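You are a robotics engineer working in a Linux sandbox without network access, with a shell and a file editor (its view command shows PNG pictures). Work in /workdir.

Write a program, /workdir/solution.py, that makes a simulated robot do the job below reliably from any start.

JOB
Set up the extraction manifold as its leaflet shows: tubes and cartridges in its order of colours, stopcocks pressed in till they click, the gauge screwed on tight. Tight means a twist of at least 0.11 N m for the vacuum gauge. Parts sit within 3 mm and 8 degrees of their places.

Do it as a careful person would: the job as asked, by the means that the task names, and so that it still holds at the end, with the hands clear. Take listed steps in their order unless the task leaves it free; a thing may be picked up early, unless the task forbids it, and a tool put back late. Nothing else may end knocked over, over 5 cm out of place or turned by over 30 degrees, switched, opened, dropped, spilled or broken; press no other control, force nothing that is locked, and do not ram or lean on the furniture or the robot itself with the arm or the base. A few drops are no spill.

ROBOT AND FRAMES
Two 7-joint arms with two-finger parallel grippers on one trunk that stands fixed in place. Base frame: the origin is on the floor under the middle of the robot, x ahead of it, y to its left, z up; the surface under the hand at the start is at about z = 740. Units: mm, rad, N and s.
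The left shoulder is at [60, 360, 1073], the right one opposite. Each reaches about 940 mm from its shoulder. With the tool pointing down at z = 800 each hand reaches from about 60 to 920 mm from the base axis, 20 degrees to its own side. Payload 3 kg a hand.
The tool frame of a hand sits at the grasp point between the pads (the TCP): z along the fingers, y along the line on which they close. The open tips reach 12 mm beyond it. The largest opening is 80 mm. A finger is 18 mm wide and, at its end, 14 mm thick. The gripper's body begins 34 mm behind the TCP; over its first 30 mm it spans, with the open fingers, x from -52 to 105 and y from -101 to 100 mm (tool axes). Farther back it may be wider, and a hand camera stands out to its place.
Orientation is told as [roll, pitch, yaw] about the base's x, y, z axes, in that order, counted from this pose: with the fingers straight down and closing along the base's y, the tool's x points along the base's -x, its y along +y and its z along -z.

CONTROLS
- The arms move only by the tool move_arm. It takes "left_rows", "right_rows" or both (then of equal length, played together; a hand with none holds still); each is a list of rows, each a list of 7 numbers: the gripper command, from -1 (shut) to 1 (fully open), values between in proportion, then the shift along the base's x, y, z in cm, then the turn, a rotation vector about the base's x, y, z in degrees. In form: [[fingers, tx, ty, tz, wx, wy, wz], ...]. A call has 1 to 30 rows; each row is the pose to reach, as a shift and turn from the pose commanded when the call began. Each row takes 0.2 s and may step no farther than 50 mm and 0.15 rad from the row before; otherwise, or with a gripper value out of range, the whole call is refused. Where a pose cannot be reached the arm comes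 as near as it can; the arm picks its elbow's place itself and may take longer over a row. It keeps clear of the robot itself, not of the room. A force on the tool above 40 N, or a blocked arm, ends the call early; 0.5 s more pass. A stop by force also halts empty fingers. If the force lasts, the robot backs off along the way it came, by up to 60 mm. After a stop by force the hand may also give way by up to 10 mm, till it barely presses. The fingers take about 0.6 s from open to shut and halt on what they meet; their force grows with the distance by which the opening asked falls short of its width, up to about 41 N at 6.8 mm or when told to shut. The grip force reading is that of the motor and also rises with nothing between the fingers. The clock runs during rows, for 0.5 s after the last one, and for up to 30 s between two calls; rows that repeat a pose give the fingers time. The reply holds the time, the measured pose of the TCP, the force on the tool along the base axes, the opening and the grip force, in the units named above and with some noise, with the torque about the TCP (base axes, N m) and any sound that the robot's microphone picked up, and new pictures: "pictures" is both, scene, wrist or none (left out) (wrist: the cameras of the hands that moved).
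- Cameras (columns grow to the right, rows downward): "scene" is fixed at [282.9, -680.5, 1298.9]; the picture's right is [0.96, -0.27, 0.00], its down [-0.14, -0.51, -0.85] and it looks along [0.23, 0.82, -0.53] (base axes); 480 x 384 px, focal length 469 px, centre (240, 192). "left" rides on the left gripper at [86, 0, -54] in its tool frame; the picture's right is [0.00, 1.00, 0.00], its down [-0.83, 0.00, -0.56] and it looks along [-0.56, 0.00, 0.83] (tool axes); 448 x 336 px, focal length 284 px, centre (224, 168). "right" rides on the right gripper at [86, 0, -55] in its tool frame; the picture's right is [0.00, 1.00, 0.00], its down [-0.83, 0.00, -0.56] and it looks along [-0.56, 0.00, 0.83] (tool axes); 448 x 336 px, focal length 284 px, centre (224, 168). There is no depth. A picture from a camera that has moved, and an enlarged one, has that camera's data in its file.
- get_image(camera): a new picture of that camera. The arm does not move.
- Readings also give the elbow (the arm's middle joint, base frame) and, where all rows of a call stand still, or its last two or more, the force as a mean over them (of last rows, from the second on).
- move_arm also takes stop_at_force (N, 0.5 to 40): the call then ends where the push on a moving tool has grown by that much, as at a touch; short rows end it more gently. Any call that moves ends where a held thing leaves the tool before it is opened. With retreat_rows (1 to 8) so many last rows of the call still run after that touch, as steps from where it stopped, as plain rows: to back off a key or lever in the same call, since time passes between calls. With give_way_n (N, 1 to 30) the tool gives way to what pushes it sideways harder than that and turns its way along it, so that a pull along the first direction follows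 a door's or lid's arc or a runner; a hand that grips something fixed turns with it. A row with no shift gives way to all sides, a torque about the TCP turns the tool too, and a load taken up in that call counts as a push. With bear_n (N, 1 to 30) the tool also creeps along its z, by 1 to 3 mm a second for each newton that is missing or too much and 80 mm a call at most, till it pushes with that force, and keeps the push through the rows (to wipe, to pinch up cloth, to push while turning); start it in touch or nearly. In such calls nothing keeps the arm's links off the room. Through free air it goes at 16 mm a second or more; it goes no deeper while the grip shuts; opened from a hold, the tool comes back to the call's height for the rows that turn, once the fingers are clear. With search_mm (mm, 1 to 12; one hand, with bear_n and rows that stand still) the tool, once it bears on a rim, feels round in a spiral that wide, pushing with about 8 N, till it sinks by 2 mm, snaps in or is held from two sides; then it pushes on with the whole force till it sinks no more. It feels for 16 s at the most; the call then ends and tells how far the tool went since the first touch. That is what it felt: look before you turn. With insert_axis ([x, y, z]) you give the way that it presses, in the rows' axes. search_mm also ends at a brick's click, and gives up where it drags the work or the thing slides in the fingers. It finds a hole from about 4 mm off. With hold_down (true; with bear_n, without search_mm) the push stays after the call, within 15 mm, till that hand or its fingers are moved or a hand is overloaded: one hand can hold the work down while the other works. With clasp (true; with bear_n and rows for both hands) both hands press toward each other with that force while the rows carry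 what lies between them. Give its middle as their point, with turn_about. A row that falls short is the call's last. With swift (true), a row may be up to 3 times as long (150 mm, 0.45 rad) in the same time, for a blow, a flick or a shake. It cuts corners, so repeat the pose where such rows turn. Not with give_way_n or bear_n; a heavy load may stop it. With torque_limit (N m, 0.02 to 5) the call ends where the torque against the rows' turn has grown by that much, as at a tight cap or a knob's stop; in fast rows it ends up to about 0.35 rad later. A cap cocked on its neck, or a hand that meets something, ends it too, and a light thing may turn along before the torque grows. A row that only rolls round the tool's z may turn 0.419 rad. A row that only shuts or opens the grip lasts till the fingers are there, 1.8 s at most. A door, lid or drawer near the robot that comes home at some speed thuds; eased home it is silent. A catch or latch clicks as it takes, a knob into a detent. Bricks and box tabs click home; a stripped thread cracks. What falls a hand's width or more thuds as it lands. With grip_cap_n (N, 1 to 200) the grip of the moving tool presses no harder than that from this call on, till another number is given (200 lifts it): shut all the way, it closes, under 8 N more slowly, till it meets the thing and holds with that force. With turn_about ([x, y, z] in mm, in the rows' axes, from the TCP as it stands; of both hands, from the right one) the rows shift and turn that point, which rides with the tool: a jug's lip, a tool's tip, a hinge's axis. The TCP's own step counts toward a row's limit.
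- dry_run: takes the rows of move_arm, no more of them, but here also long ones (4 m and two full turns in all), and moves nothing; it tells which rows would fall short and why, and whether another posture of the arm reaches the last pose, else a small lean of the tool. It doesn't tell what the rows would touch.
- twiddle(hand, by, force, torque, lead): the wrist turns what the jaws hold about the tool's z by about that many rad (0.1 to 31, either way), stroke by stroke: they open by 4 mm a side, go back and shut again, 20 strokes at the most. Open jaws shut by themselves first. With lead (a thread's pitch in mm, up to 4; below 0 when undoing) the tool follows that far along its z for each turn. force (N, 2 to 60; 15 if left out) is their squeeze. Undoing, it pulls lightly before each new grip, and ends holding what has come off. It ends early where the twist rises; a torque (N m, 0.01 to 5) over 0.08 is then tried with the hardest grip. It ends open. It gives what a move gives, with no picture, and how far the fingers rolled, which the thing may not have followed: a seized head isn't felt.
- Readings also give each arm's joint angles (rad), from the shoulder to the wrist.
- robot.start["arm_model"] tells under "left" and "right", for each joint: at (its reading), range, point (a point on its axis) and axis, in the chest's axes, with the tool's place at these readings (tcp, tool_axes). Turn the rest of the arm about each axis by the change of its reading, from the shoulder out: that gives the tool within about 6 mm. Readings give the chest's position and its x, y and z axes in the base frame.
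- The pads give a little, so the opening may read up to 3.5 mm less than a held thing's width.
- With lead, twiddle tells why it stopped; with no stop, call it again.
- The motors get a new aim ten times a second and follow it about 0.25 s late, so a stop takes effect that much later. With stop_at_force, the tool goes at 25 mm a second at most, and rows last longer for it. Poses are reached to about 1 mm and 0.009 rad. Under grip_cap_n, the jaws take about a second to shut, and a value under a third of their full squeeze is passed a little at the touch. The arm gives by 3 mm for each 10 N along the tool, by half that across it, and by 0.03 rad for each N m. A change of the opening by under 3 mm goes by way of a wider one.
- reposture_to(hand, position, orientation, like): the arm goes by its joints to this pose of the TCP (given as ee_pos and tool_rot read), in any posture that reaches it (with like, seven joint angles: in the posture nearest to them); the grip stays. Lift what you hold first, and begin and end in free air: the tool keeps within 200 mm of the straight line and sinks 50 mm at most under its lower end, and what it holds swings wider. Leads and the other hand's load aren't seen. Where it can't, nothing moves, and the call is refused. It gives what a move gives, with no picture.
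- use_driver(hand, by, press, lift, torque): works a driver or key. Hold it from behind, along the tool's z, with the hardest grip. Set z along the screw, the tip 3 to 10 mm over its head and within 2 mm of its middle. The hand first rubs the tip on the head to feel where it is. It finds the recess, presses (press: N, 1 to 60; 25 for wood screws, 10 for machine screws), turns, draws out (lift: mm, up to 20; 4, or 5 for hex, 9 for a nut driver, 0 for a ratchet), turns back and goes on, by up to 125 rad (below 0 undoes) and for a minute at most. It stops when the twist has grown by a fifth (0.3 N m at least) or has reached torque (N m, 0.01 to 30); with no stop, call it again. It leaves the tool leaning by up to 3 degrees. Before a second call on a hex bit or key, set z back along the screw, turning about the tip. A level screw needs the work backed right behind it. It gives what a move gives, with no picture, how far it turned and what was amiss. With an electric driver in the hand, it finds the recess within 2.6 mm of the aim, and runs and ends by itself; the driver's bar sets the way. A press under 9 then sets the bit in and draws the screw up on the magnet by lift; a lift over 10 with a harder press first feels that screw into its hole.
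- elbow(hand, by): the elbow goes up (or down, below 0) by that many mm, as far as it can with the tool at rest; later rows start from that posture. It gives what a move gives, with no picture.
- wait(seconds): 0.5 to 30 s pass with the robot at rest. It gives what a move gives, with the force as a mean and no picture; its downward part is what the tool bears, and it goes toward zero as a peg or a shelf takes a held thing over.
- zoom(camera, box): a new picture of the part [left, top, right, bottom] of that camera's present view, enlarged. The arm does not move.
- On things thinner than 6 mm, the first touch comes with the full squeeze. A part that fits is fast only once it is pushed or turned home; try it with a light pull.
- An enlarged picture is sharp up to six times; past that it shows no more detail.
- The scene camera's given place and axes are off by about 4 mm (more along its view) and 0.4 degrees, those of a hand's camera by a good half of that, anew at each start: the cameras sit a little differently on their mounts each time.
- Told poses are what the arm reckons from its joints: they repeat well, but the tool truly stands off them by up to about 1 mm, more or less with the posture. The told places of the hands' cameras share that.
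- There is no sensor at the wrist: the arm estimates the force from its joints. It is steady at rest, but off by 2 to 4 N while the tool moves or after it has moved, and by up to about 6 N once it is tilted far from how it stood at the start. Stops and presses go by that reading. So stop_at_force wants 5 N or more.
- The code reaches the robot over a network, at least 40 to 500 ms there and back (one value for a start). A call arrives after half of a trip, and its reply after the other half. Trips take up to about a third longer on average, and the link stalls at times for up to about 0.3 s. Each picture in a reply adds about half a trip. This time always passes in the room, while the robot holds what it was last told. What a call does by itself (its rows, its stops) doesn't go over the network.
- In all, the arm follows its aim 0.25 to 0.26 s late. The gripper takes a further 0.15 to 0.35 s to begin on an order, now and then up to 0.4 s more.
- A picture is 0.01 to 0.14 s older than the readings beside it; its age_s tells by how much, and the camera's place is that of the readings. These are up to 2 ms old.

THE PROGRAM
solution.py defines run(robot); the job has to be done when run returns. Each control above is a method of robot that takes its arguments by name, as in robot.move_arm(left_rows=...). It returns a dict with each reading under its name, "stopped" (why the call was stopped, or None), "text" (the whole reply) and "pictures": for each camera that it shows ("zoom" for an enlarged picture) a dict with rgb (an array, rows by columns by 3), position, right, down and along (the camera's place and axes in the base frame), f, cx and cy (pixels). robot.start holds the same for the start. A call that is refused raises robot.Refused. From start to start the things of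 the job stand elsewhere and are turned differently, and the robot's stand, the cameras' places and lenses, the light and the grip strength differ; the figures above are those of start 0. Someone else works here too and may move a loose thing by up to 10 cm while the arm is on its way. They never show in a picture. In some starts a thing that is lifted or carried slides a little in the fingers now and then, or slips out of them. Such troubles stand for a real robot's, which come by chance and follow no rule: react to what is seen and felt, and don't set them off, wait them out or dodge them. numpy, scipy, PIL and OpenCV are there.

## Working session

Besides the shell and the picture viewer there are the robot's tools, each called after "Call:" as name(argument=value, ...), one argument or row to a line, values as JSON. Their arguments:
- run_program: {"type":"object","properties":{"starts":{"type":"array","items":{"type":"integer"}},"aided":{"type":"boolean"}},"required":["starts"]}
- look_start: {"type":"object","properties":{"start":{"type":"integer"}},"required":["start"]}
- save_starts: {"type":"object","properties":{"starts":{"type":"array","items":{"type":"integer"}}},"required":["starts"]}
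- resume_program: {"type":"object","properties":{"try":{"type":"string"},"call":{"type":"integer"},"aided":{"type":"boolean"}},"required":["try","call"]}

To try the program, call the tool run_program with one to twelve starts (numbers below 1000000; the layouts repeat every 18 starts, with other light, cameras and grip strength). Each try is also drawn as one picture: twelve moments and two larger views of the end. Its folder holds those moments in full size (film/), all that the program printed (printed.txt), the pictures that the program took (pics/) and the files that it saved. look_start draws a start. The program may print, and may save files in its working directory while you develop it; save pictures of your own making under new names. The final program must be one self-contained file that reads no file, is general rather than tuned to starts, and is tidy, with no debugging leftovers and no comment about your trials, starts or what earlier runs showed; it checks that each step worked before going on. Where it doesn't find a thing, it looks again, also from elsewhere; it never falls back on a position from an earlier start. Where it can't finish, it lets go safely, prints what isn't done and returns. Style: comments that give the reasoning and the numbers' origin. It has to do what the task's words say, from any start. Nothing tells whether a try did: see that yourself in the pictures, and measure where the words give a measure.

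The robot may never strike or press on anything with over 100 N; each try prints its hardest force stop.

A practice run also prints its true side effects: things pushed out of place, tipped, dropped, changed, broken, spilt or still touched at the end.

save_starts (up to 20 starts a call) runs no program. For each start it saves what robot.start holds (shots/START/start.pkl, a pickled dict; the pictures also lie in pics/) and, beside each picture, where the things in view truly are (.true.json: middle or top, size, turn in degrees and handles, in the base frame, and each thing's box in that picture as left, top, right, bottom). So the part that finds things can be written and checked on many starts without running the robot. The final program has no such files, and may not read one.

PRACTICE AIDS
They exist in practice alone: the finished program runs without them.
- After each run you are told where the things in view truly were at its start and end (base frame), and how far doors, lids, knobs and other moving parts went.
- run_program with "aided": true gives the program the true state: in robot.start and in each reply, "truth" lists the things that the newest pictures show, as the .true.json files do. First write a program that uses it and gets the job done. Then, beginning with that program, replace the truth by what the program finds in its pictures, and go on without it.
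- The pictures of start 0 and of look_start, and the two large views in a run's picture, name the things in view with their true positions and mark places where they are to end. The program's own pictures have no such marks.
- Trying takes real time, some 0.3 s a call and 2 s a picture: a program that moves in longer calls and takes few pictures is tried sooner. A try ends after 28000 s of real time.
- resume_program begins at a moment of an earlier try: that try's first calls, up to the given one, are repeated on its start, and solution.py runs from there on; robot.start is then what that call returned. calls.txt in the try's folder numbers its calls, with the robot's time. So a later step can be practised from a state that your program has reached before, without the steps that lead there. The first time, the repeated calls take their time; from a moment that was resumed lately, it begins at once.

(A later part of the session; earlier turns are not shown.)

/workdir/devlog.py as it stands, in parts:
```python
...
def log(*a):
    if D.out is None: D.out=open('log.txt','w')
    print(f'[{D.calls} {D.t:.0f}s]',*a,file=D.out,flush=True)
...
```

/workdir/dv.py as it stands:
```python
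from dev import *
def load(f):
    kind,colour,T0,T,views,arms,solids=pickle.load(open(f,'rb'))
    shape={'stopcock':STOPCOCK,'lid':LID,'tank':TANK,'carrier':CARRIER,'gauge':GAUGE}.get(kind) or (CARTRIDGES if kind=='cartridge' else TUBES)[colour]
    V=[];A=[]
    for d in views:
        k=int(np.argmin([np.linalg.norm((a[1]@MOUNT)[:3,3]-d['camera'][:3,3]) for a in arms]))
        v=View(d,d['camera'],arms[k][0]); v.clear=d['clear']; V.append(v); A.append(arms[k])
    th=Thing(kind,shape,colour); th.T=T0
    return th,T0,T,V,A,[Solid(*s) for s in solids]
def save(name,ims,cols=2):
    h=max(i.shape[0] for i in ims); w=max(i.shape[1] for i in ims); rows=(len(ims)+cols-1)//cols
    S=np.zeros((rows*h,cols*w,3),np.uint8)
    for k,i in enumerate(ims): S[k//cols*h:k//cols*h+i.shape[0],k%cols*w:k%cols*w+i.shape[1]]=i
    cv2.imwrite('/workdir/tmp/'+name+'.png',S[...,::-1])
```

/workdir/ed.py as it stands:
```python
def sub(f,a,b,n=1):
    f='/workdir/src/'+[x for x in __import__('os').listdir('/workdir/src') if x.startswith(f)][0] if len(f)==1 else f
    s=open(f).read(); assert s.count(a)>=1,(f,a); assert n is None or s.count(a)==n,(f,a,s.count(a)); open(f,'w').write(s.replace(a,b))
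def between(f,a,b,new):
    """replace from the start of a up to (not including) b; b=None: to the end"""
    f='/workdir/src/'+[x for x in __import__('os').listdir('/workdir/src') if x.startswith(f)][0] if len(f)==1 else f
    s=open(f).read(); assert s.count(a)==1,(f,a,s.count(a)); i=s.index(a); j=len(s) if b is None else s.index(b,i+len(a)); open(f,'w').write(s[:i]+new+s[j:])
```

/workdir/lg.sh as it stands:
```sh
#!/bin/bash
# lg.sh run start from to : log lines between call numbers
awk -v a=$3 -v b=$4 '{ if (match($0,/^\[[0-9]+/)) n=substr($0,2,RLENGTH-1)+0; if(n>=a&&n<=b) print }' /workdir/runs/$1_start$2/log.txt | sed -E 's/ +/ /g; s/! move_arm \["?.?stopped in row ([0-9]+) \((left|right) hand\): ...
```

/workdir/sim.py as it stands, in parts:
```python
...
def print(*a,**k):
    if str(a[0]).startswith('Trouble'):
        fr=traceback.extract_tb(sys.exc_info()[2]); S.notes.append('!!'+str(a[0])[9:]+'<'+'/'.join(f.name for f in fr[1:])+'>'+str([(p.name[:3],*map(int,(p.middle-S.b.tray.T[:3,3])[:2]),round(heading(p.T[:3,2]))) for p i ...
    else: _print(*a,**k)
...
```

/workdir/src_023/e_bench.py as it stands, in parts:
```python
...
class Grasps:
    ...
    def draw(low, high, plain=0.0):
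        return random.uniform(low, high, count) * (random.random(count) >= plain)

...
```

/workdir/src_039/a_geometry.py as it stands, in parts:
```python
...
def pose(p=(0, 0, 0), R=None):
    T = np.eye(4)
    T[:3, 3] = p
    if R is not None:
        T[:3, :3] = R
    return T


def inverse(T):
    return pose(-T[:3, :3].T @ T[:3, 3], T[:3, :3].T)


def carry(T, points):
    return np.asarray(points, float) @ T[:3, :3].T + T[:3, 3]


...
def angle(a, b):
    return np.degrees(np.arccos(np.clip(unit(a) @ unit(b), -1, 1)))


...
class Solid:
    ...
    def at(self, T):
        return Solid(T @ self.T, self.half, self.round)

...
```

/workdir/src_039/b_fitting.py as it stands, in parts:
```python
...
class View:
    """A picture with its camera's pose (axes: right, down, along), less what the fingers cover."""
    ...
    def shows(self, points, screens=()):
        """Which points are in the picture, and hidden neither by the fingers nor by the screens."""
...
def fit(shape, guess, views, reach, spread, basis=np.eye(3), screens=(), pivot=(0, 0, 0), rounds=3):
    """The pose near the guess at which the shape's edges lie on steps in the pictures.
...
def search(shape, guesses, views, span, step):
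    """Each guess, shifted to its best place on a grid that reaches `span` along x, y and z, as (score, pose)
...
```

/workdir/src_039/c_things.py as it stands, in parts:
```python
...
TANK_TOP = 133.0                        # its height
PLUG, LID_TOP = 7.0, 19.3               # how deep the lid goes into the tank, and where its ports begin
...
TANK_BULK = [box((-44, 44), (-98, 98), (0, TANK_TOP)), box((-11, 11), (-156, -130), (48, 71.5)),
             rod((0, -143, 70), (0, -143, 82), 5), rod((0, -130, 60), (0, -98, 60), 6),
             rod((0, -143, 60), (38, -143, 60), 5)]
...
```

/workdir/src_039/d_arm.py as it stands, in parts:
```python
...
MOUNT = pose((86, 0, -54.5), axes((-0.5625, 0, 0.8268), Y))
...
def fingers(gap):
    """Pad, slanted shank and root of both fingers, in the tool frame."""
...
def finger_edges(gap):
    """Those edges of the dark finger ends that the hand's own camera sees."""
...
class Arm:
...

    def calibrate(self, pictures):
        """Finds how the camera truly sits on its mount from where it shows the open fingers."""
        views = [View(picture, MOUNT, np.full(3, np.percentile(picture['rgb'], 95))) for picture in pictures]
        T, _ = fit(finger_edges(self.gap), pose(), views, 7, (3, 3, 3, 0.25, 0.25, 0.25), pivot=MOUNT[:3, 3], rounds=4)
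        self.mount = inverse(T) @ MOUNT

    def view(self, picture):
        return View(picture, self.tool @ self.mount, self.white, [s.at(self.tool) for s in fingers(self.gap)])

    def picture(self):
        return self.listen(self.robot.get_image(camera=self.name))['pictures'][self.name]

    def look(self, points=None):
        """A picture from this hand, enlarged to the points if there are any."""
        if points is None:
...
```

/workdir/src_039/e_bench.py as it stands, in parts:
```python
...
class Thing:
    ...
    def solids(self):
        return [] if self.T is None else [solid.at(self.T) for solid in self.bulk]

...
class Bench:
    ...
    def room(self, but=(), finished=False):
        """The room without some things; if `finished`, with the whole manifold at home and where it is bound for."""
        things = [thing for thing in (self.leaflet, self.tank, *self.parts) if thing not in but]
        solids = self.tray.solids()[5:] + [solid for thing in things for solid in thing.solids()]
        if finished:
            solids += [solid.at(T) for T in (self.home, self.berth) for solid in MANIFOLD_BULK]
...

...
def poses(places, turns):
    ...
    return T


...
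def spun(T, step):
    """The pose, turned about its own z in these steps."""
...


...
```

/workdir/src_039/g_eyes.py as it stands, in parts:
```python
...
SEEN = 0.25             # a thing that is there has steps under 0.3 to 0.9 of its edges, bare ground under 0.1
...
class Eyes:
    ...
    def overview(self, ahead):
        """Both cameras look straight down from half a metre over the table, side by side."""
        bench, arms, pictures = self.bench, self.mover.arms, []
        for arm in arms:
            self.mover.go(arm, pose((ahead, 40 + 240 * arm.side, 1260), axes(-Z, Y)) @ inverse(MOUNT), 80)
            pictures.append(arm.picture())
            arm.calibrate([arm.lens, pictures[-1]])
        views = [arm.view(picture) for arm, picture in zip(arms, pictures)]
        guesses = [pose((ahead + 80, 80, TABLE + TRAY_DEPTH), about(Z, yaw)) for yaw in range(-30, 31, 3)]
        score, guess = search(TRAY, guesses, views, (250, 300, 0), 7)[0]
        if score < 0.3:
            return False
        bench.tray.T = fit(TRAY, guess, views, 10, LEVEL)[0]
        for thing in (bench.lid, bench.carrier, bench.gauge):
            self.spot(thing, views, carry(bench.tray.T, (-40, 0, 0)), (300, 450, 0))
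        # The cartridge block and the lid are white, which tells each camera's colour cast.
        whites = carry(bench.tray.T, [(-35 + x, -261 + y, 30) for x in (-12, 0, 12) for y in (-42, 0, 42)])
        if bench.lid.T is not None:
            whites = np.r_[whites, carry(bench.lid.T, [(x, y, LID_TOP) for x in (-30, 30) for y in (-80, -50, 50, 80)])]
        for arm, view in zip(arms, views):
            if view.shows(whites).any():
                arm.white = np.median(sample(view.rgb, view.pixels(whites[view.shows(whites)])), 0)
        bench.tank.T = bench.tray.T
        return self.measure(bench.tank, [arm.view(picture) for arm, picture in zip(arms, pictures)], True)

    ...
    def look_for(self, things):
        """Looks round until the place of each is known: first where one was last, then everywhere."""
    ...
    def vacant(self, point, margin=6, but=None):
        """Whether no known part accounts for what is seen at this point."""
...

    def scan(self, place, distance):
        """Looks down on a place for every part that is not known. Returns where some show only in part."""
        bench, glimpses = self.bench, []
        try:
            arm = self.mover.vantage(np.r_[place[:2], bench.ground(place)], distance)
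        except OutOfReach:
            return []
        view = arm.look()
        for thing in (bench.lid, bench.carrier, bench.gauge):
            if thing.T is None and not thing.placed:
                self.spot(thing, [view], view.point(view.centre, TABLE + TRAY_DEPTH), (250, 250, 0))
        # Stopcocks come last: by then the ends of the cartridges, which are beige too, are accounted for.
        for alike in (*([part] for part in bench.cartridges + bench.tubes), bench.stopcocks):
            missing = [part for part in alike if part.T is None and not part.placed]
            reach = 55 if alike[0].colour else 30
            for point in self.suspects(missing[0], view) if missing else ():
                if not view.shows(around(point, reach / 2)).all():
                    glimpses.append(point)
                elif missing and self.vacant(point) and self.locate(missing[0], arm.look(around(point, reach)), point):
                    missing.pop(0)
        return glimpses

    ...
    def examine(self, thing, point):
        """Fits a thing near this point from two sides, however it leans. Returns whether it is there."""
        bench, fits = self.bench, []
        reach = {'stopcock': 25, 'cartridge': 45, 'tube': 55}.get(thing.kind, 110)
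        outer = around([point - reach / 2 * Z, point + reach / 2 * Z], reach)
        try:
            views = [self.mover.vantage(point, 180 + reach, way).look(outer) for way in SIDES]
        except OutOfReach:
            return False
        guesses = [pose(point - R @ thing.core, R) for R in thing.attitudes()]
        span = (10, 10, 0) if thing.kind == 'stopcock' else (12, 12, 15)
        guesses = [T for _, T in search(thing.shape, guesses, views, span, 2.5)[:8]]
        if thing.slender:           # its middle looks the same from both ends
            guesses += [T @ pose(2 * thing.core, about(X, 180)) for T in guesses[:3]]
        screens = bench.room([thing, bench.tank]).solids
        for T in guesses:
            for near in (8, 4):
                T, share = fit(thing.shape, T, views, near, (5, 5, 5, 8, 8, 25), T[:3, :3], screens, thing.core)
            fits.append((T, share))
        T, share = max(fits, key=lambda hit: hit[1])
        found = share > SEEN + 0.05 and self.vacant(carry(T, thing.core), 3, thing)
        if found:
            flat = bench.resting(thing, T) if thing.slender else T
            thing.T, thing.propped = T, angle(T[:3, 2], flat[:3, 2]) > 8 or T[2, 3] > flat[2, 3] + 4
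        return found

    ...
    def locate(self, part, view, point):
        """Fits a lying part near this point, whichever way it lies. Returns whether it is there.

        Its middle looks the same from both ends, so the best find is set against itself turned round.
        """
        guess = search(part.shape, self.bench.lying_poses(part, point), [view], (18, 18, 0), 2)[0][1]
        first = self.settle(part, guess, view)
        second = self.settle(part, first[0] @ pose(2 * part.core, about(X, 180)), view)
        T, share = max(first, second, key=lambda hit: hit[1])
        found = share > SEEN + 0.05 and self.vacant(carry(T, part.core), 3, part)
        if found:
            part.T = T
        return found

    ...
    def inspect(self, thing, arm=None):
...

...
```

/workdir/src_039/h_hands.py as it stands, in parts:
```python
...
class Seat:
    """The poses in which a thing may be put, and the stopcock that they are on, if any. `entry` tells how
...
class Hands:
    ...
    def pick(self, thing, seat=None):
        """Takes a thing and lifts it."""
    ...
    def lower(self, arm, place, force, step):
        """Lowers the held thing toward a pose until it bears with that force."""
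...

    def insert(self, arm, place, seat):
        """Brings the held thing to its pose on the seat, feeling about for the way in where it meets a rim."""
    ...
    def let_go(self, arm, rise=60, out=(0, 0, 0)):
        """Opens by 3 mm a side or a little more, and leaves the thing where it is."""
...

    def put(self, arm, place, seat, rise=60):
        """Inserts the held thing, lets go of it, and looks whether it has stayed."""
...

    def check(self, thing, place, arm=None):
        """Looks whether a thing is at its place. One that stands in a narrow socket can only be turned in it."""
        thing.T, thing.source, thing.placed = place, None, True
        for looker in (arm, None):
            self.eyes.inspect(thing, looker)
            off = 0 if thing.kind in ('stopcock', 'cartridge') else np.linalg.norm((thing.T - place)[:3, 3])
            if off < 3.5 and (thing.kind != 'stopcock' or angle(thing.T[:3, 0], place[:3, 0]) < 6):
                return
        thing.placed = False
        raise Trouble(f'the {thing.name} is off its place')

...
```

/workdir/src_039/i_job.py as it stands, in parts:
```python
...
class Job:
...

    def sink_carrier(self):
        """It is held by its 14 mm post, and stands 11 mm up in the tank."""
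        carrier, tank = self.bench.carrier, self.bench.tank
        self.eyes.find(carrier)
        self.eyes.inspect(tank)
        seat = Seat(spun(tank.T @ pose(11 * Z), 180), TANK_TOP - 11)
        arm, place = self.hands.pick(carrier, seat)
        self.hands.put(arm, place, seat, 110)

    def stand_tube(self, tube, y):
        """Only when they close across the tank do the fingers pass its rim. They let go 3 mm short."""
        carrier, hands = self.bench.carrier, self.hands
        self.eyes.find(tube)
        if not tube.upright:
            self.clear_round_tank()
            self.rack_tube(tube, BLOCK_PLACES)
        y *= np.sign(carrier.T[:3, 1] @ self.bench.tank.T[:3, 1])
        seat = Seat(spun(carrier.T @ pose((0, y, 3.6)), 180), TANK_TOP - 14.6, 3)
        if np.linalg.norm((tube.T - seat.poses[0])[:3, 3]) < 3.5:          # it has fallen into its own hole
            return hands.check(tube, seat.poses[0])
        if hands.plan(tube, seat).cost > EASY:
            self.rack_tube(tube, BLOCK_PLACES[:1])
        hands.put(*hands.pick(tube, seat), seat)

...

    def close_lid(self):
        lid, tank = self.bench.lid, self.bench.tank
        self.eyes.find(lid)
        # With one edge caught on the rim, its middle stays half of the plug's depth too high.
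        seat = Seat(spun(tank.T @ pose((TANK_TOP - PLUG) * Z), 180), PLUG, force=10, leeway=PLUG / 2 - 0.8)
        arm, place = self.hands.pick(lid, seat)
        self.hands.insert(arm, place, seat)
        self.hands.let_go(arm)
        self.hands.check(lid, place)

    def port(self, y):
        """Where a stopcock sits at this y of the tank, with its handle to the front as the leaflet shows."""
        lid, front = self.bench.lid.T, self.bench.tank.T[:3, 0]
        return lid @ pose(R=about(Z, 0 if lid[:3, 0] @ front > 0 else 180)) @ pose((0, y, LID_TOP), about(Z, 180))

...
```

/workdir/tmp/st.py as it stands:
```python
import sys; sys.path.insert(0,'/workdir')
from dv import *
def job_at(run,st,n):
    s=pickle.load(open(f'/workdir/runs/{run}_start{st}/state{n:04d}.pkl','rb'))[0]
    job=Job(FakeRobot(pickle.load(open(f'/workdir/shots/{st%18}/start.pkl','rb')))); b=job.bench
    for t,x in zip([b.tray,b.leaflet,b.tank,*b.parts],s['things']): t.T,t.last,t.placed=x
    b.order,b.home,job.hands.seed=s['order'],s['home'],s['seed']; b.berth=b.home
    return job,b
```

```bash
cd /workdir; ./lg.sh 039 129 147 295 200 | grep -v "\] touch"; grep "locate stopcock" runs/039_start129/log.txt | head -8 | cut -c1-200
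```

```text
[147 313s] measure lid [0.94] moved [0.4 -0.4 0.3] [-0. -0. 0.] at [500. 58. 894.] tilt 0
[147 313s] STEP press_stopcock 29.0 state146 cpu 58 pics 43
[147 313s] SHIFT red cartridge
[147 313s] PICK red cartridge
[151 345s] ELBOW left planned/before/after z [1237. 1212. 1233.] [0.7 0.8 0.3 1.5 -0.4 1. -0.8] tool off 0.7
[152 345s] locate red cartridge [0.78, 0.37] True p [511. -145. 756.] at [517. -134. 756.] tilt 90
[152 345s] grasp red cartridge left cost 7.6 toolz [0.05 0.18 -0.98] w 19 axis [-0.98 -0. -0.19] at [39.8 0. 16.8]
[157 357s] holds left p[512.3 -147.8 809.9] z[0.04 0.18 -0.98] F[0.4, 1.4, -1.2] gap 13.9 gf 26.7
[160 372s] lower red cartridge off [-0.1 -0.9 -0.1] left p[480.1 278.9 765.9] z[-0.13 -0.14 -0.98] F[-0.6, 0.7, 1.4] gap 13.9 gf 27.2
[165 379s] locate red cartridge [0.78, 0.33] True p [478. 277. 757.] at [470. 270. 755.] tilt 87
[165 379s] SHIFT red cartridge
[165 379s] PICK red cartridge
[168 413s] locate red cartridge [0.78, 0.32] True p [478. 277. 755.] at [470. 271. 755.] tilt 88
[168 413s] grasp red cartridge left cost 2.6 toolz [-0.35 -0.28 -0.9] w 26 axis [0.88 -0. -0.48] at [-29. -0. 26.8]
[173 424s] holds left p[477.6 277.1 809.6] z[-0.35 -0.29 -0.89] F[0.2, 1.2, -1.3] gap 13.9 gf 26.6
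[175 434s] lower red cartridge off [-0.1 -0. -0.5] left p[458.9 456.2 759.8] z[0.29 -0.34 -0.89] F[-0.2, 2.1, 0.0] gap 13.9 gf 26.8
[181 446s] locate red cartridge [0.77, 0.35] True p [458. 457. 750.] at [465. 450. 749.] tilt 86
[181 446s] DRAG to [2. 220.]
[189 473s] dragged right p[500.6 160.5 815.] z[0.01 0.63 -0.78] F[0.1, -0.4, -1.6] gap 11.9 gf 27.3
[194 484s] ELBOW right planned/before/after z [1315. 1289. 1309.] [1.3 0.5 -0.4 1.7 0.5 1. -0.1] tool off 0.4
[195 484s] measure tank [0.44] moved [1.2 -1.5 0.] [0. 0. -1.] at [502. 247. 812.] tilt 0
[197 489s] SHIFT stopcock
[197 489s] PICK stopcock
[199 498s] locate stopcock [0.01, 0.01] False p [511. -47. 753.] at [506. -52. 752.] tilt 90
[201 503s] locate stopcock [0.01, 0.01] False p [511. -47. 753.] at [506. -52. 752.] tilt 90
[203 508s] locate stopcock [0.01, 0.01] False p [511. -47. 753.] at [506. -52. 752.] tilt 90
[203 508s] TROUBLE the stopcock is not where it should be
[213 534s] ELBOW right planned/before/after z [1363. 1339. 1358.] [-0.3 -0.7 -0.3 2.6 -0.2 1.3 -0.4] tool off 0.5
[215 540s] EXAMINE stopcock [0.67, 0.51, 0.45, 0.68, 0.45, 0.69, 0.42, 0.54, 0.53, 0.38, 0.65] True p [513. 190. 771.] at [503. 172. 772.] tilt 92 propped
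[215 540s] SHIFT stopcock
[215 540s] PICK stopcock
[217 572s] measure stopcock [0.93] moved [-1.3 -8. 0.] [0. 18. -0.] at [500. 164. 772.] tilt 92
[217 572s] TROUBLE no hand has room to take the stopcock
[218 574s] SHIFT stopcock
[218 574s] PICK stopcock
[220 590s] measure stopcock [0.93] moved [0.7 -0. -0.] [0. 6. -0.] at [501. 164. 772.] tilt 92
[220 590s] TROUBLE no hand has room to take the stopcock
[221 592s] SHIFT stopcock
[221 592s] PICK stopcock
[223 607s] measure stopcock [0.91] moved [-0.8 -0.4 0.] [0. 6. 0.] at [499. 163. 772.] tilt 92
[223 607s] TROUBLE no hand has room to take the stopcock
[224 609s] SHIFT stopcock
[224 609s] PICK stopcock
[226 627s] measure stopcock [0.93] moved [0.8 2. -0.] [-0. -0. -0.] at [500. 165. 772.] tilt 92
[226 627s] TROUBLE no hand has room to take the stopcock
[227 630s] SHIFT stopcock
[227 630s] PICK stopcock
[229 649s] measure stopcock [0.9] moved [-0.7 -2.2 0.] [0. -0. -0.] at [499. 163. 772.] tilt 92
[229 649s] TROUBLE no hand has room to take the stopcock
[230 652s] SHIFT stopcock
[230 652s] PICK stopcock
[232 670s] measure stopcock [0.0] moved [0. 0. 0.] [0. 0. 0.] at [499. 163. 772.] tilt 92
[234 674s] measure stopcock [0.2] moved [0. 0. 0.] [0. 0. 0.] at [499. 163. 772.] tilt 92
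[234 674s] TROUBLE the stopcock is not where it should be
[242 688s] locate stopcock [0.46, 0.46, 0.46, 0.46, 0.33, 0.2, 0.2, 0.2, 0.19, 0.19] True p [292. -29. 752.] at [281. -27. 745.] tilt 87
[242 688s] DRAG to [0. 0.]
[249 715s] dragged right p[499.5 -60.4 817.2] z[-0. 0.63 -0.78] F[-1.3, 1.5, -4.1] gap 11.8 gf 26.9
[254 725s] measure tank [0.43] moved [-1.2 1.4 0.] [-0. 0. 0.] at [499. 29. 812.] tilt 0
[256 729s] PICK stopcock
[259 746s] locate stopcock [0.44, 0.28, 0.24, 0.23, 0.27, 0.19] True p [409. -275. 754.] at [407. -271. 753.] tilt 91
[259 746s] grasp stopcock right cost 7.0 toolz [0.16 0.63 -0.76] w 17 axis [-0.77 -0. -0.64] at [9.9 0. 20.7]
[264 760s] holds right p[407.5 -285.8 809.] z[0.16 0.63 -0.76] F[0.6, 2.7, -2.5] gap 13.0 gf 27.5
[265 760s] grip stopcock [0.43, 0.44] slid [0.2 0.2 -0.9] [1. -1. 1.] at [406. -272. 799.] tilt 90 
[268 771s] grip stopcock [0.39, 0.4] slid [-0.9 -0.2 0.8] [2. -2. 2.] at [501. -6. 920.] tilt 2 
[270 774s] lower stopcock off [-0.6 0.6 -0.4] right p[506.2 -17.7 916.1] z[-0.53 0.51 -0.68] F[-0.6, 2.1, -1.9] gap 13.0 gf 26.9
[273 778s] PICK stopcock
[278 796s] measure stopcock [0.58] moved [1.9 0.1 -0.1] [0. 0. -1.] at [504. -7. 901.] tilt 0
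[278 796s] grasp stopcock left cost 2.0 toolz [-0. 0. -1.] w 24 axis [-0. -0. -1.] at [-0. -0. 25.]
[284 808s] holds left p[501.1 -11. 963.2] z[0. -0. -1.] F[-0.6, 0.7, -2.1] gap 13.3 gf 27.0
[285 808s] grip stopcock [0.57, 0.57] slid [-1. 0.2 -0.] [-0. -2. 2.] at [502. -6. 946.] tilt 2 
[288 816s] grip stopcock [0.58, 0.58] slid [-0.1 0. 0.2] [-0. -0. -1.] at [495. 86. 921.] tilt 1 
[290 820s] ! move_arm ['heard: snap']
[290 820s] lower stopcock off [0.4 0.1 2.6] left p[499.8 87.5 916.3] z[-0.02 0.03 -1.] F[-1.1, 3.1, 5.5] gap 13.4 gf 27.0
[294 824s] measure stopcock [0.61] moved [0. 0.9 -0.] [-0. -0. 1.] at [494. 87. 900.] tilt 0
[294 824s] STEP press_stopcock -29.0 state293 cpu 278 pics 76
[294 824s] SHIFT yellow cartridge
[294 824s] PICK yellow cartridge
[18 50s]   locate stopcock [0.5, 0.27, 0.27, 0.21, 0.27, 0.22] True p [ 399. -266.  752.] at [ 406. -270.  752.] tilt 91
[19 50s]   locate stopcock [0.36, 0.36, 0.36, 0.28, 0.36, 0.2] True p [ 402. -319.  752.] at [ 408. -322.  745.] tilt 89
[20 50s]   locate stopcock [0.4, 0.42] True p [524. -48. 752.] at [506. -52. 752.] tilt 90
[23 64s]   locate stopcock [0.44, 0.4, 0.45, 0.4, 0.45, 0.2, 0.2, 0.19, 0.21, 0.19] True p [ 619. -285.  752.] at [ 627. -285.  747.] tilt 91
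[199 498s]   locate stopcock [0.01, 0.01] False p [511. -47. 753.] at [506. -52. 752.] tilt 90
[201 503s]   locate stopcock [0.01, 0.01] False p [511. -47. 753.] at [506. -52. 752.] tilt 90
[203 508s]   locate stopcock [0.01, 0.01] False p [511. -47. 753.] at [506. -52. 752.] tilt 90
[242 688s]   locate stopcock [0.46, 0.46, 0.46, 0.46, 0.33, 0.2, 0.2, 0.2, 0.19, 0.19] True p [292. -29. 752.] at [281. -27. 745.] tilt 87
```

```bash
cd /workdir; ls runs/039_start129/v01[89]* runs/039_start129/v02[0-4]* runs/039_start129/v00[0-4]*; cat > tmp/t76.py <<'EOF'
import sys; sys.path.insert(0,'/workdir/tmp')
from st import *
ims=[]
for f in sorted(glob.glob('runs/039_start129/v0*_locate.pkl')+glob.glob('runs/039_start129/v0*_examine.pkl')+glob.glob('runs/039_start129/v0*_measure.pkl')):
    n=int(f.split('/v')[1][:4])
    if n<40 or 195<n<218 or 230<n<236:
        th,T0,T,V,A,S=load(f)
        if th.kind!='stopcock': continue
        print(len(ims),f,None if T is None else T[:3,3])
        for v in V: ims.append(draw(v,[(th.shape,T)] if T is not None else [],1))
save('a1',ims,4)
EOF
python3 tmp/t76.py
```

```text
runs/039_start129/v0004_measure.pkl
runs/039_start129/v0014_locate.pkl
runs/039_start129/v0015_locate.pkl
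runs/039_start129/v0016_locate.pkl
runs/039_start129/v0017_locate.pkl
runs/039_start129/v0018_locate.pkl
runs/039_start129/v0019_locate.pkl
runs/039_start129/v0020_locate.pkl
runs/039_start129/v0023_locate.pkl
runs/039_start129/v0025_measure.pkl
runs/039_start129/v0028_measure.pkl
runs/039_start129/v0034_grip.pkl
runs/039_start129/v0036_grip.pkl
runs/039_start129/v0040_grip.pkl
runs/039_start129/v0044_grip.pkl
runs/039_start129/v0048_grip.pkl
runs/039_start129/v0181_locate.pkl
runs/039_start129/v0195_measure.pkl
runs/039_start129/v0199_locate.pkl
runs/039_start129/v0201_locate.pkl
runs/039_start129/v0203_locate.pkl
runs/039_start129/v0215_examine.pkl
runs/039_start129/v0215_truth.pkl
runs/039_start129/v0217_measure.pkl
runs/039_start129/v0220_measure.pkl
runs/039_start129/v0223_measure.pkl
runs/039_start129/v0226_measure.pkl
runs/039_start129/v0229_measure.pkl
runs/039_start129/v0232_measure.pkl
runs/039_start129/v0234_measure.pkl
runs/039_start129/v0242_locate.pkl
0 runs/039_start129/v0018_locate.pkl [ 412.41 -263.21  753.88]
1 runs/039_start129/v0019_locate.pkl [ 413.53 -313.8   746.31]
2 runs/039_start129/v0020_locate.pkl [498.01 -47.2  753.4 ]
3 runs/039_start129/v0023_locate.pkl [ 630.65 -276.6   748.03]
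4 runs/039_start129/v0199_locate.pkl [498.01 -47.2  753.4 ]
5 runs/039_start129/v0201_locate.pkl [498.01 -47.2  753.4 ]
6 runs/039_start129/v0203_locate.pkl [498.01 -47.2  753.4 ]
7 runs/039_start129/v0215_examine.pkl [501.58 163.85 776.75]
9 runs/039_start129/v0217_measure.pkl [500.28 155.84 776.76]
10 runs/039_start129/v0232_measure.pkl [500.27 155.18 776.74]
11 runs/039_start129/v0234_measure.pkl [500.27 155.18 776.74]
```

View /workdir/tmp/a1.png

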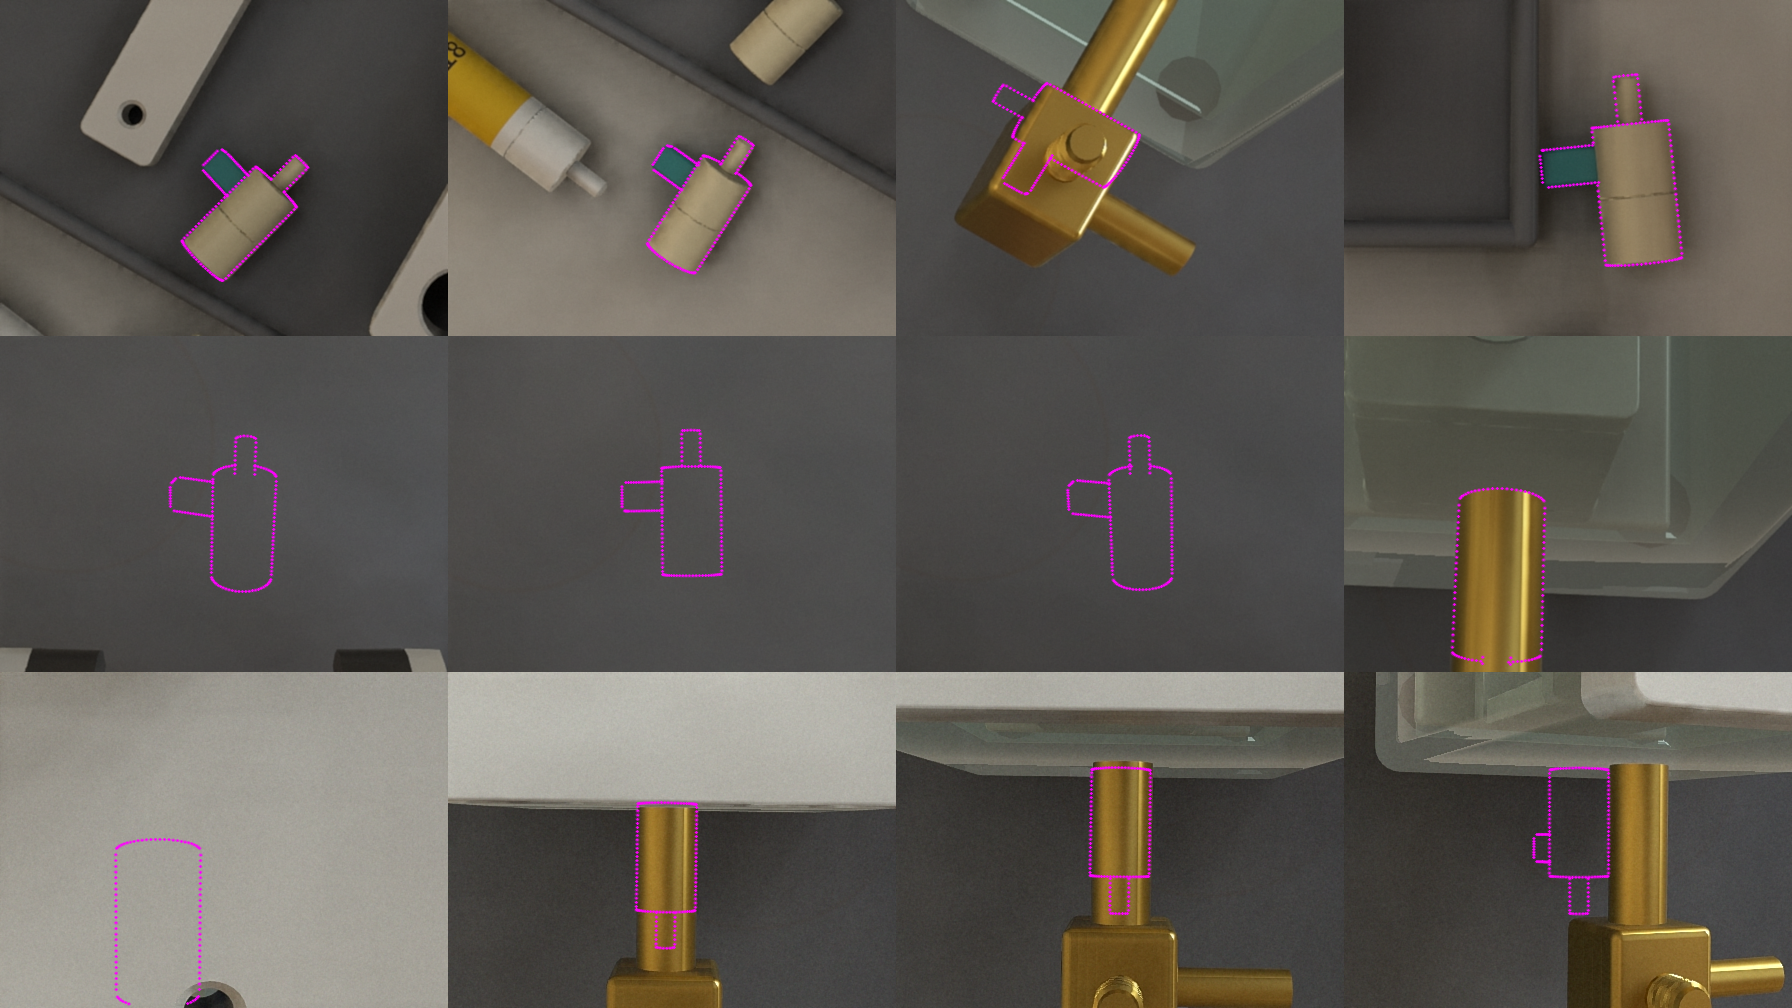

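```bash
cd /workdir; grep -n "def colour_map" -B12 -A42 src/c_things.py; cat > tmp/t77.py <<'EOF'
import sys; sys.path.insert(0,'/workdir/tmp')
from st import *
rows=[]
for f in sorted(glob.glob('runs/03[489]_start*/v0*_locate.pkl')+glob.glob('runs/03[489]_start*/v0*_examine.pkl')):
    if pickle.load(open(f,'rb'))[0]!='stopcock': continue
    th,T0,T,V,A,S=load(f)
    if T is None: continue
    P=carry(T,np.arange(3,23,2.)[:,None]*Z)
    for v in V:
        t=np.median(v.at(P),0); vis=v.shows(P,S).mean()
        rows.append((f[5:],*t,vis))
R=np.array([r[1:] for r in rows]); print(len(R)); print(np.percentile(R,[0,1,5,50,95,99,100],axis=0))
for r in rows:
    if r[3]>0.36 or r[3]<0.1 or r[4]<0.7: print(r[0],np.array(r[1:]))
EOF
python3 tmp/t77.py
```

```text
167-
168-
169-def colour_order(patches):
170-    """The colours that four patches of tones show, or None unless each of the four is there once.
171-
172-    Labels measure 0.3 to 0.9 and greys under 0.1.
173-    """
174-    amounts = np.array([[hue(patch, name).mean() for name in COLOURS] for patch in patches])
175-    names = [list(COLOURS)[k] for k in amounts.argmax(1)]
176-    return names if len(set(names)) == 4 and amounts.max(1).min() > 0.1 else None
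177-
178-
179:def colour_map(view, kind, height):
180-    """How much each place at about this height has the colour of a label or of a stopcock; from 1 on it counts."""
181-    tone, scale = view.tones.copy(), view.scale(height)
182-    if kind == 'stopcock':
183-        # Its teal handle is small and its beige body pale, so both are taken against their surroundings.
184-        small = cv2.resize(np.clip(128 + 255 * tone, 0, 255).astype(np.uint8), None, fx=scale / 4, fy=scale / 4)
185-        tone -= (cv2.resize(cv2.medianBlur(small, 17), tone.shape[1::-1]) - np.float32(128)) / 255
186-        beige = hue(tone, 'yellow')
187-        amount = (2 * hue(tone, 'teal') + np.where(beige < 0.3, beige, 0)) / 0.06
188-    else:
189-        amount = hue(tone, kind) / 0.2
190-    return cv2.GaussianBlur((amount * view.clear).astype(np.float32), (0, 0), 5 / scale)
191-
192-
193-def spots(view, kind, height, screens=()):
194-    """The places at this height that have that colour, the clearest first."""
195-    amount = colour_map(view, kind, height)
196-    peaks = (amount > 1) & (amount >= cv2.dilate(amount, np.ones((int(22 / view.scale(height)) | 1,) * 2)))
197-    pixels = np.argwhere(peaks)[np.argsort(-amount[peaks]), ::-1] + 0.5
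198-    points = view.point(pixels, height)
199-    return points[view.shows(points, screens)]
499
[[ 0.46 -0.03 -0.08  0.  ]
 [ 0.5   0.01  0.03  0.2 ]
 [ 0.62  0.02  0.12  1.  ]
 [ 0.82  0.05  0.16  1.  ]
 [ 1.02  0.09  0.21  1.  ]
 [ 1.1   0.11  0.24  1.  ]
 [ 1.16  0.24  0.63  1.  ]]
034_start86/v0143_locate.pkl [1.1  0.01 0.08 1.  ]
034_start87/v0022_locate.pkl [0.86 0.01 0.1  1.  ]
034_start87/v0273_locate.pkl [0.95 0.01 0.09 1.  ]
034_start93/v0017_locate.pkl [1.05 0.01 0.1  1.  ]
034_start94/v0313_locate.pkl [0.49 0.07 0.16 0.2 ]
038_start111/v0018_locate.pkl [1.   0.   0.09 1.  ]
038_start111/v0355_locate.pkl [0.68 0.02 0.04 1.  ]
038_start111/v0358_locate.pkl [0.69 0.01 0.03 1.  ]
038_start111/v0360_locate.pkl [0.58 0.02 0.04 1.  ]
038_start113/v0151_locate.pkl [0.75 0.06 0.19 0.6 ]
038_start116/v0016_locate.pkl [0.59 0.02 0.04 0.  ]
038_start117/v0215_locate.pkl [0.81 0.02 0.02 0.  ]
038_start120/v0285_locate.pkl [0.95 0.02 0.1  1.  ]
038_start124/v0027_locate.pkl [0.91 0.01 0.09 1.  ]
039_start118/v0351_locate.pkl [0.98 0.02 0.1  1.  ]
039_start129/v0020_locate.pkl [0.59 0.18 0.55 0.  ]
039_start129/v0199_locate.pkl [ 0.5  -0.03 -0.08  1.  ]
039_start129/v0201_locate.pkl [ 0.49 -0.03 -0.07  1.  ]
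039_start129/v0203_locate.pkl [ 0.46 -0.03 -0.07  1.  ]
039_start129/v0215_examine.pkl [0.54 0.24 0.63 0.  ]
039_start129/v0215_examine.pkl [ 1.01 -0.    0.01  0.  ]
```

```bash
cd /workdir; cat > tmp/e4.py <<'EOF'
import sys; sys.path.insert(0,'/workdir')
from ed import *
between('d','    def calibrate(self, pictures):','    def view(self','''    def calibrate(self, pictures):
        """Finds how the camera truly sits on its mount from where it shows the open fingers. Returns whether it could.

        It may be 10 mm off along its view, and a fit alone would then take a shank's edge for a pad's. With the
        right edges 0.8 of them or more lie on steps, with a wrong one under 0.6.
        """
        views = [View(picture, MOUNT, np.full(3, np.percentile(picture['rgb'], 95))) for picture in pictures]
        edges = finger_edges(self.gap)
        guess = search(edges, [pose()], views, (12, 9, 14), 1.2)[0][1]
        T, share = fit(edges, guess, views, 3, (3, 3, 3, 0.25, 0.25, 0.25), pivot=MOUNT[:3, 3], rounds=4)
        self.mount = inverse(T) @ MOUNT
        return share > 0.62

''')
sub('g','''            arm.calibrate([arm.lens, pictures[-1]])
''','''            if not arm.calibrate([arm.lens, pictures[-1]]):
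                return False
''')
sub('g','''    def scan(self, place, distance):''','''    def credible(self, thing, T, share, views):
        """Whether a fit is close, is of no other known part, and has some of its middle in sight. The edges of the
        brass valve would otherwise pass for those of a stopcock behind it."""
        bench, middle = self.bench, carry(T, thing.core + np.arange(-9, 10, 2)[:, None] * Z)
        screens = bench.room([thing, bench.tank]).solids + bench.tank.solids()[1:]
        return (share > SEEN + 0.05 and self.vacant(carry(T, thing.core), 3, thing)
                and any(view.shows(middle, screens).sum() > 1 for view in views))

    def scan(self, place, distance):''')
sub('g','found = share > SEEN + 0.05 and self.vacant(carry(T, thing.core), 3, thing)\n','found = self.credible(thing, T, share, views)\n')
sub('g','found = share > SEEN + 0.05 and self.vacant(carry(T, part.core), 3, part)\n','found = self.credible(part, T, share, [view])\n')
between('h','    def check(self, thing','        thing.placed = False','''    def check(self, thing, place, arm=None):
        """Looks whether a thing is at its place. One in a narrow socket can only be turned in it, and the tank's
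        walls leave the carrier less play than the two may be measured off by."""
        thing.T, thing.source, thing.placed = place, None, True
        for looker in (arm, None):
            self.eyes.inspect(thing, looker)
            off = 0 if thing.kind in ('stopcock', 'cartridge', 'carrier') else np.linalg.norm((thing.T - place)[:3, 3])
            if off < 3.5 and (thing.kind != 'stopcock' or angle(thing.T[:3, 0], place[:3, 0]) < 6):
                return
''')
between('i','    def sink_carrier(self):','    def stand_tube','''    def fallen_in(self, thing, seat):
        """Finds the carrier or the lid. One that is nowhere about may have slipped straight into its place."""
        self.eyes.look_for([thing])
        if thing.T is None:
            self.hands.check(thing, seat.poses[0])
        return thing.placed

    def sink_carrier(self):
        """It is held by its 14 mm post, and stands 11 mm up in the tank."""
        carrier, tank = self.bench.carrier, self.bench.tank
        self.eyes.inspect(tank)
        seat = Seat(spun(tank.T @ pose(11 * Z), 180), TANK_TOP - 11)
        if not self.fallen_in(carrier, seat):
            self.hands.put(*self.hands.pick(carrier, seat), seat, 110)

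''')
between('i','    def close_lid(self):','    def port(self','''    def close_lid(self):
        lid, tank = self.bench.lid, self.bench.tank
        # With one edge caught on the rim, its middle stays half of the plug's depth too high.
        seat = Seat(spun(tank.T @ pose((TANK_TOP - PLUG) * Z), 180), PLUG, force=10, leeway=PLUG / 2 - 0.8)
        if not self.fallen_in(lid, seat):
            arm, place = self.hands.pick(lid, seat)
            self.hands.insert(arm, place, seat)
            self.hands.let_go(arm)
            self.hands.check(lid, place)

''')
EOF
python3 tmp/e4.py; ./build.sh dev; cat > tmp/t78.py <<'EOF'
import sys,re; sys.path.insert(0,'/workdir/tmp')
from st import *
n=0
for d in sorted(glob.glob('runs/03[489]_start*')):
    L=open(d+'/log.txt').read()
    for m in re.finditer(r'\[(\d+) \d+s\]   (locate|EXAMINE) ([\w ]+) (\[.*?\]) True(.*)',L):
        f=f'{d}/v{int(m[1]):04d}_{m[2].lower()}.pkl'
        th,T0,T,V,A,S=load(f); n+=1
        S=[s for s in S if not (abs(s.half[0]-TANK_BULK[0].half[0])<.01 and abs(s.half[1]-TANK_BULK[0].half[1])<.01 and abs(s.half[2]-TANK_BULK[0].half[2])<.01)]
        P=carry(T,th.core+np.arange(-9,10,2)[:,None]*Z); vis=[v.shows(P,S).sum() for v in V]
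        if max(vis)<7: print(f[5:],m[3],m[4],vis,m[5])
print(n)
EOF
python3 tmp/t78.py; grep -n "TANK_BULK =" -B3 -A4 src/c_things.py; grep -n "^PLUG\|PLUG =" src/*.py
```

```text
2490 solution.py
034_start90/v0013_locate.pkl red cartridge [0.38, 0.39, 0.38, 0.39, 0.3, 0.21, 0.17, 0.2, 0.12, 0.25] [np.int64(1)]  p [ 650. -185.  752.] at [ 651. -183.  753.] tilt 83 ERR [ 3.7  2.8 -2.2] ttilt 88
034_start94/v0313_locate.pkl stopcock [0.65, 0.3] [np.int64(2)]  p [ 583. -125.  754.] at [ 584. -120.  752.] tilt 90 ERR [ 1.2  2.2 -0.1] ttilt 90
038_start108/v0013_locate.pkl red cartridge [0.41, 0.48, 0.41, 0.48, 0.34, 0.24, 0.24, 0.26, 0.25, 0.24] [np.int64(4)]  p [ 648. -189.  752.] at [ 647. -186.  754.] tilt 90
038_start116/v0016_locate.pkl stopcock [0.45, 0.45, 0.44, 0.43, 0.45, 0.42] [np.int64(0)]  p [ 740. -200.  752.] at [ 742. -207.  752.] tilt 88
038_start117/v0215_locate.pkl stopcock [0.71, 0.37] [np.int64(0)]  p [ 530. -252.  753.] at [ 527. -247.  751.] tilt 90
039_start126/v0013_locate.pkl red cartridge [0.6, 0.6, 0.42, 0.48, 0.27, 0.21, 0.23, 0.23, 0.21, 0.17] [np.int64(5)]  p [ 649. -189.  752.] at [ 646. -188.  754.] tilt 88
039_start129/v0020_locate.pkl stopcock [0.4, 0.42] [np.int64(0)]  p [524. -48. 752.] at [506. -52. 752.] tilt 90
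039_start129/v0215_examine.pkl stopcock [0.67, 0.51, 0.45, 0.68, 0.45, 0.69, 0.42, 0.54, 0.53, 0.38, 0.65] [np.int64(0), np.int64(0)]  p [513. 190. 771.] at [503. 172. 772.] tilt 92 propped
927
49-
50-
51-# Glass hides nothing, so the tank's bulk is kept apart from its shape: body, valve, pipe and spout.
52:TANK_BULK = [box((-44, 44), (-98, 98), (0, TANK_TOP)), box((-11, 11), (-156, -130), (48, 71.5)),
53-             rod((0, -143, 70), (0, -143, 82), 5), rod((0, -130, 60), (0, -98, 60), 6),
54-             rod((0, -143, 60), (38, -143, 60), 5)]
55-
56-
src/c_things.py:11:PLUG, LID_TOP = 7.0, 19.3               # how deep the lid goes into the tank, and where its ports begin
```

```bash
cd /workdir; cat > tmp/t79.py <<'EOF'
import sys; sys.path.insert(0,'/workdir/tmp')
from st import *
ims=[]
for f in ('034_start90/v0013','034_start94/v0313','038_start116/v0016','038_start117/v0215'):
    th,T0,T,V,A,S=load(f'runs/{f}_locate.pkl'); ims.append(draw(V[0],[(th.shape,T)],1))
save('a1',ims,4)
EOF
python3 tmp/t79.py; grep "stopcock" runs/038_start116/log.txt | grep "locate\|TROUB" | cut -c1-170 | head -14; ./lg.sh 038 117 205 235 170
```

```text
[16 47s]   locate stopcock [0.45, 0.45, 0.44, 0.43, 0.45, 0.42] True p [ 740. -200.  752.] at [ 742. -207.  752.] tilt 88
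[17 47s]   locate stopcock [0.49, 0.32] True p [741. -57. 752.] at [735. -53. 752.] tilt 90
[18 47s]   locate stopcock [0.47, 0.47, 0.47, 0.47, 0.47, 0.27, 0.27, 0.27, 0.26, 0.26] True p [ 786. -222.  752.] at [ 783. -223.  745.] tilt 90
[19 47s]   locate stopcock [0.14, 0.1] False p [552. -51. 752.] None
[23 60s]   locate stopcock [0.44, 0.26] True p [527.  21. 752.] at [531.  17. 752.] tilt 89
[164 385s]   locate stopcock [0.47, 0.31] True p [730. -48. 753.] at [735. -54. 751.] tilt 90
[178 420s]   locate stopcock [0.4, 0.18] True p [ 732. -361.  748.] at [ 727. -357.  746.] tilt 91
[226 574s]   locate stopcock [0.43, 0.2] True p [ 732. -362.  747.] at [ 727. -357.  745.] tilt 89
[303 704s]   locate stopcock [0.42, 0.19] True p [532.  10. 753.] at [533.  17. 752.] tilt 90
[355 802s]   locate stopcock [0.45, 0.44, 0.45, 0.44, 0.45, 0.25] True p [ 739. -213.  753.] at [ 744. -207.  753.] tilt 92
[369 840s]   locate stopcock [0.41, 0.23] True p [490. -64. 755.] at [489. -58. 753.] tilt 91
[374 857s]   locate stopcock [0.42, 0.21] True p [488. -65. 753.] at [490. -57. 752.] tilt 91
[432 977s]   locate stopcock [0.44, 0.44, 0.45, 0.44, 0.43, 0.22, 0.25, 0.23, 0.26, 0.22] True p [ 778. -220.  746.] at [ 783. -222.  746.] tilt 87
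[445 1011s]   locate stopcock [0.4, 0.18] True p [ 732. -482.  748.] at [ 728. -475.  746.] tilt 92
[205 475s] grip stopcock [0.57, 0.57] slid [-0.1 -0. -0.1] [-0. 0. 1.] at [494. -21. 920.] tilt 0 
[207 480s] ! move_arm ['heard: snap']
[207 480s] lower stopcock off [0.3 0.1 1.7] left p[499.7 -21. 915.4] z[-0. 0.04 -1.] F[0.5, 2.4, 5.4] gap 13.2 gf 30.9
[211 484s] measure stopcock [0.58] moved [0.9 2.5 -0.1] [-0. -0. 2.] at [495. -19. 899.] tilt 0
[211 484s] STEP press_stopcock 69.0 state210 cpu 94 pics 55
[211 484s] SHIFT stopcock
[211 484s] PICK stopcock
[215 519s] locate stopcock [0.71, 0.37] True p [530. -252. 753.] at [527. -247. 751.] tilt 90
[215 519s] grasp stopcock right cost 7.0 toolz [-0.35 0.01 -0.94] w 35 axis [-0.94 0. 0.35] at [18.3 -0. 2.8]
[220 531s] holds right p[525.1 -253. 806.7] z[-0.36 0.01 -0.93] F[0.9, -1.0, -1.0] gap 27.1 gf 14.9
[222 539s] lower stopcock off [-0.3 0.5 -0.4] right p[578. -410.9 757.2] z[-0.36 0.01 -0.93] F[-0.2, -0.8, -0.3] gap 27.1 gf 15.0
[229 559s] locate stopcock [0.44, 0.23] True p [582. -411. 748.] at [579. -405. 746.] tilt 91
[229 559s] PICK stopcock
[231 565s] locate stopcock [0.45, 0.19] True p [582. -411. 747.] at [579. -405. 745.] tilt 89
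[231 565s] grasp stopcock right cost 2.8 toolz [0.24 0.57 -0.79] w 24 axis [-0.78 0. -0.63] at [10.3 0. 20.6]
```

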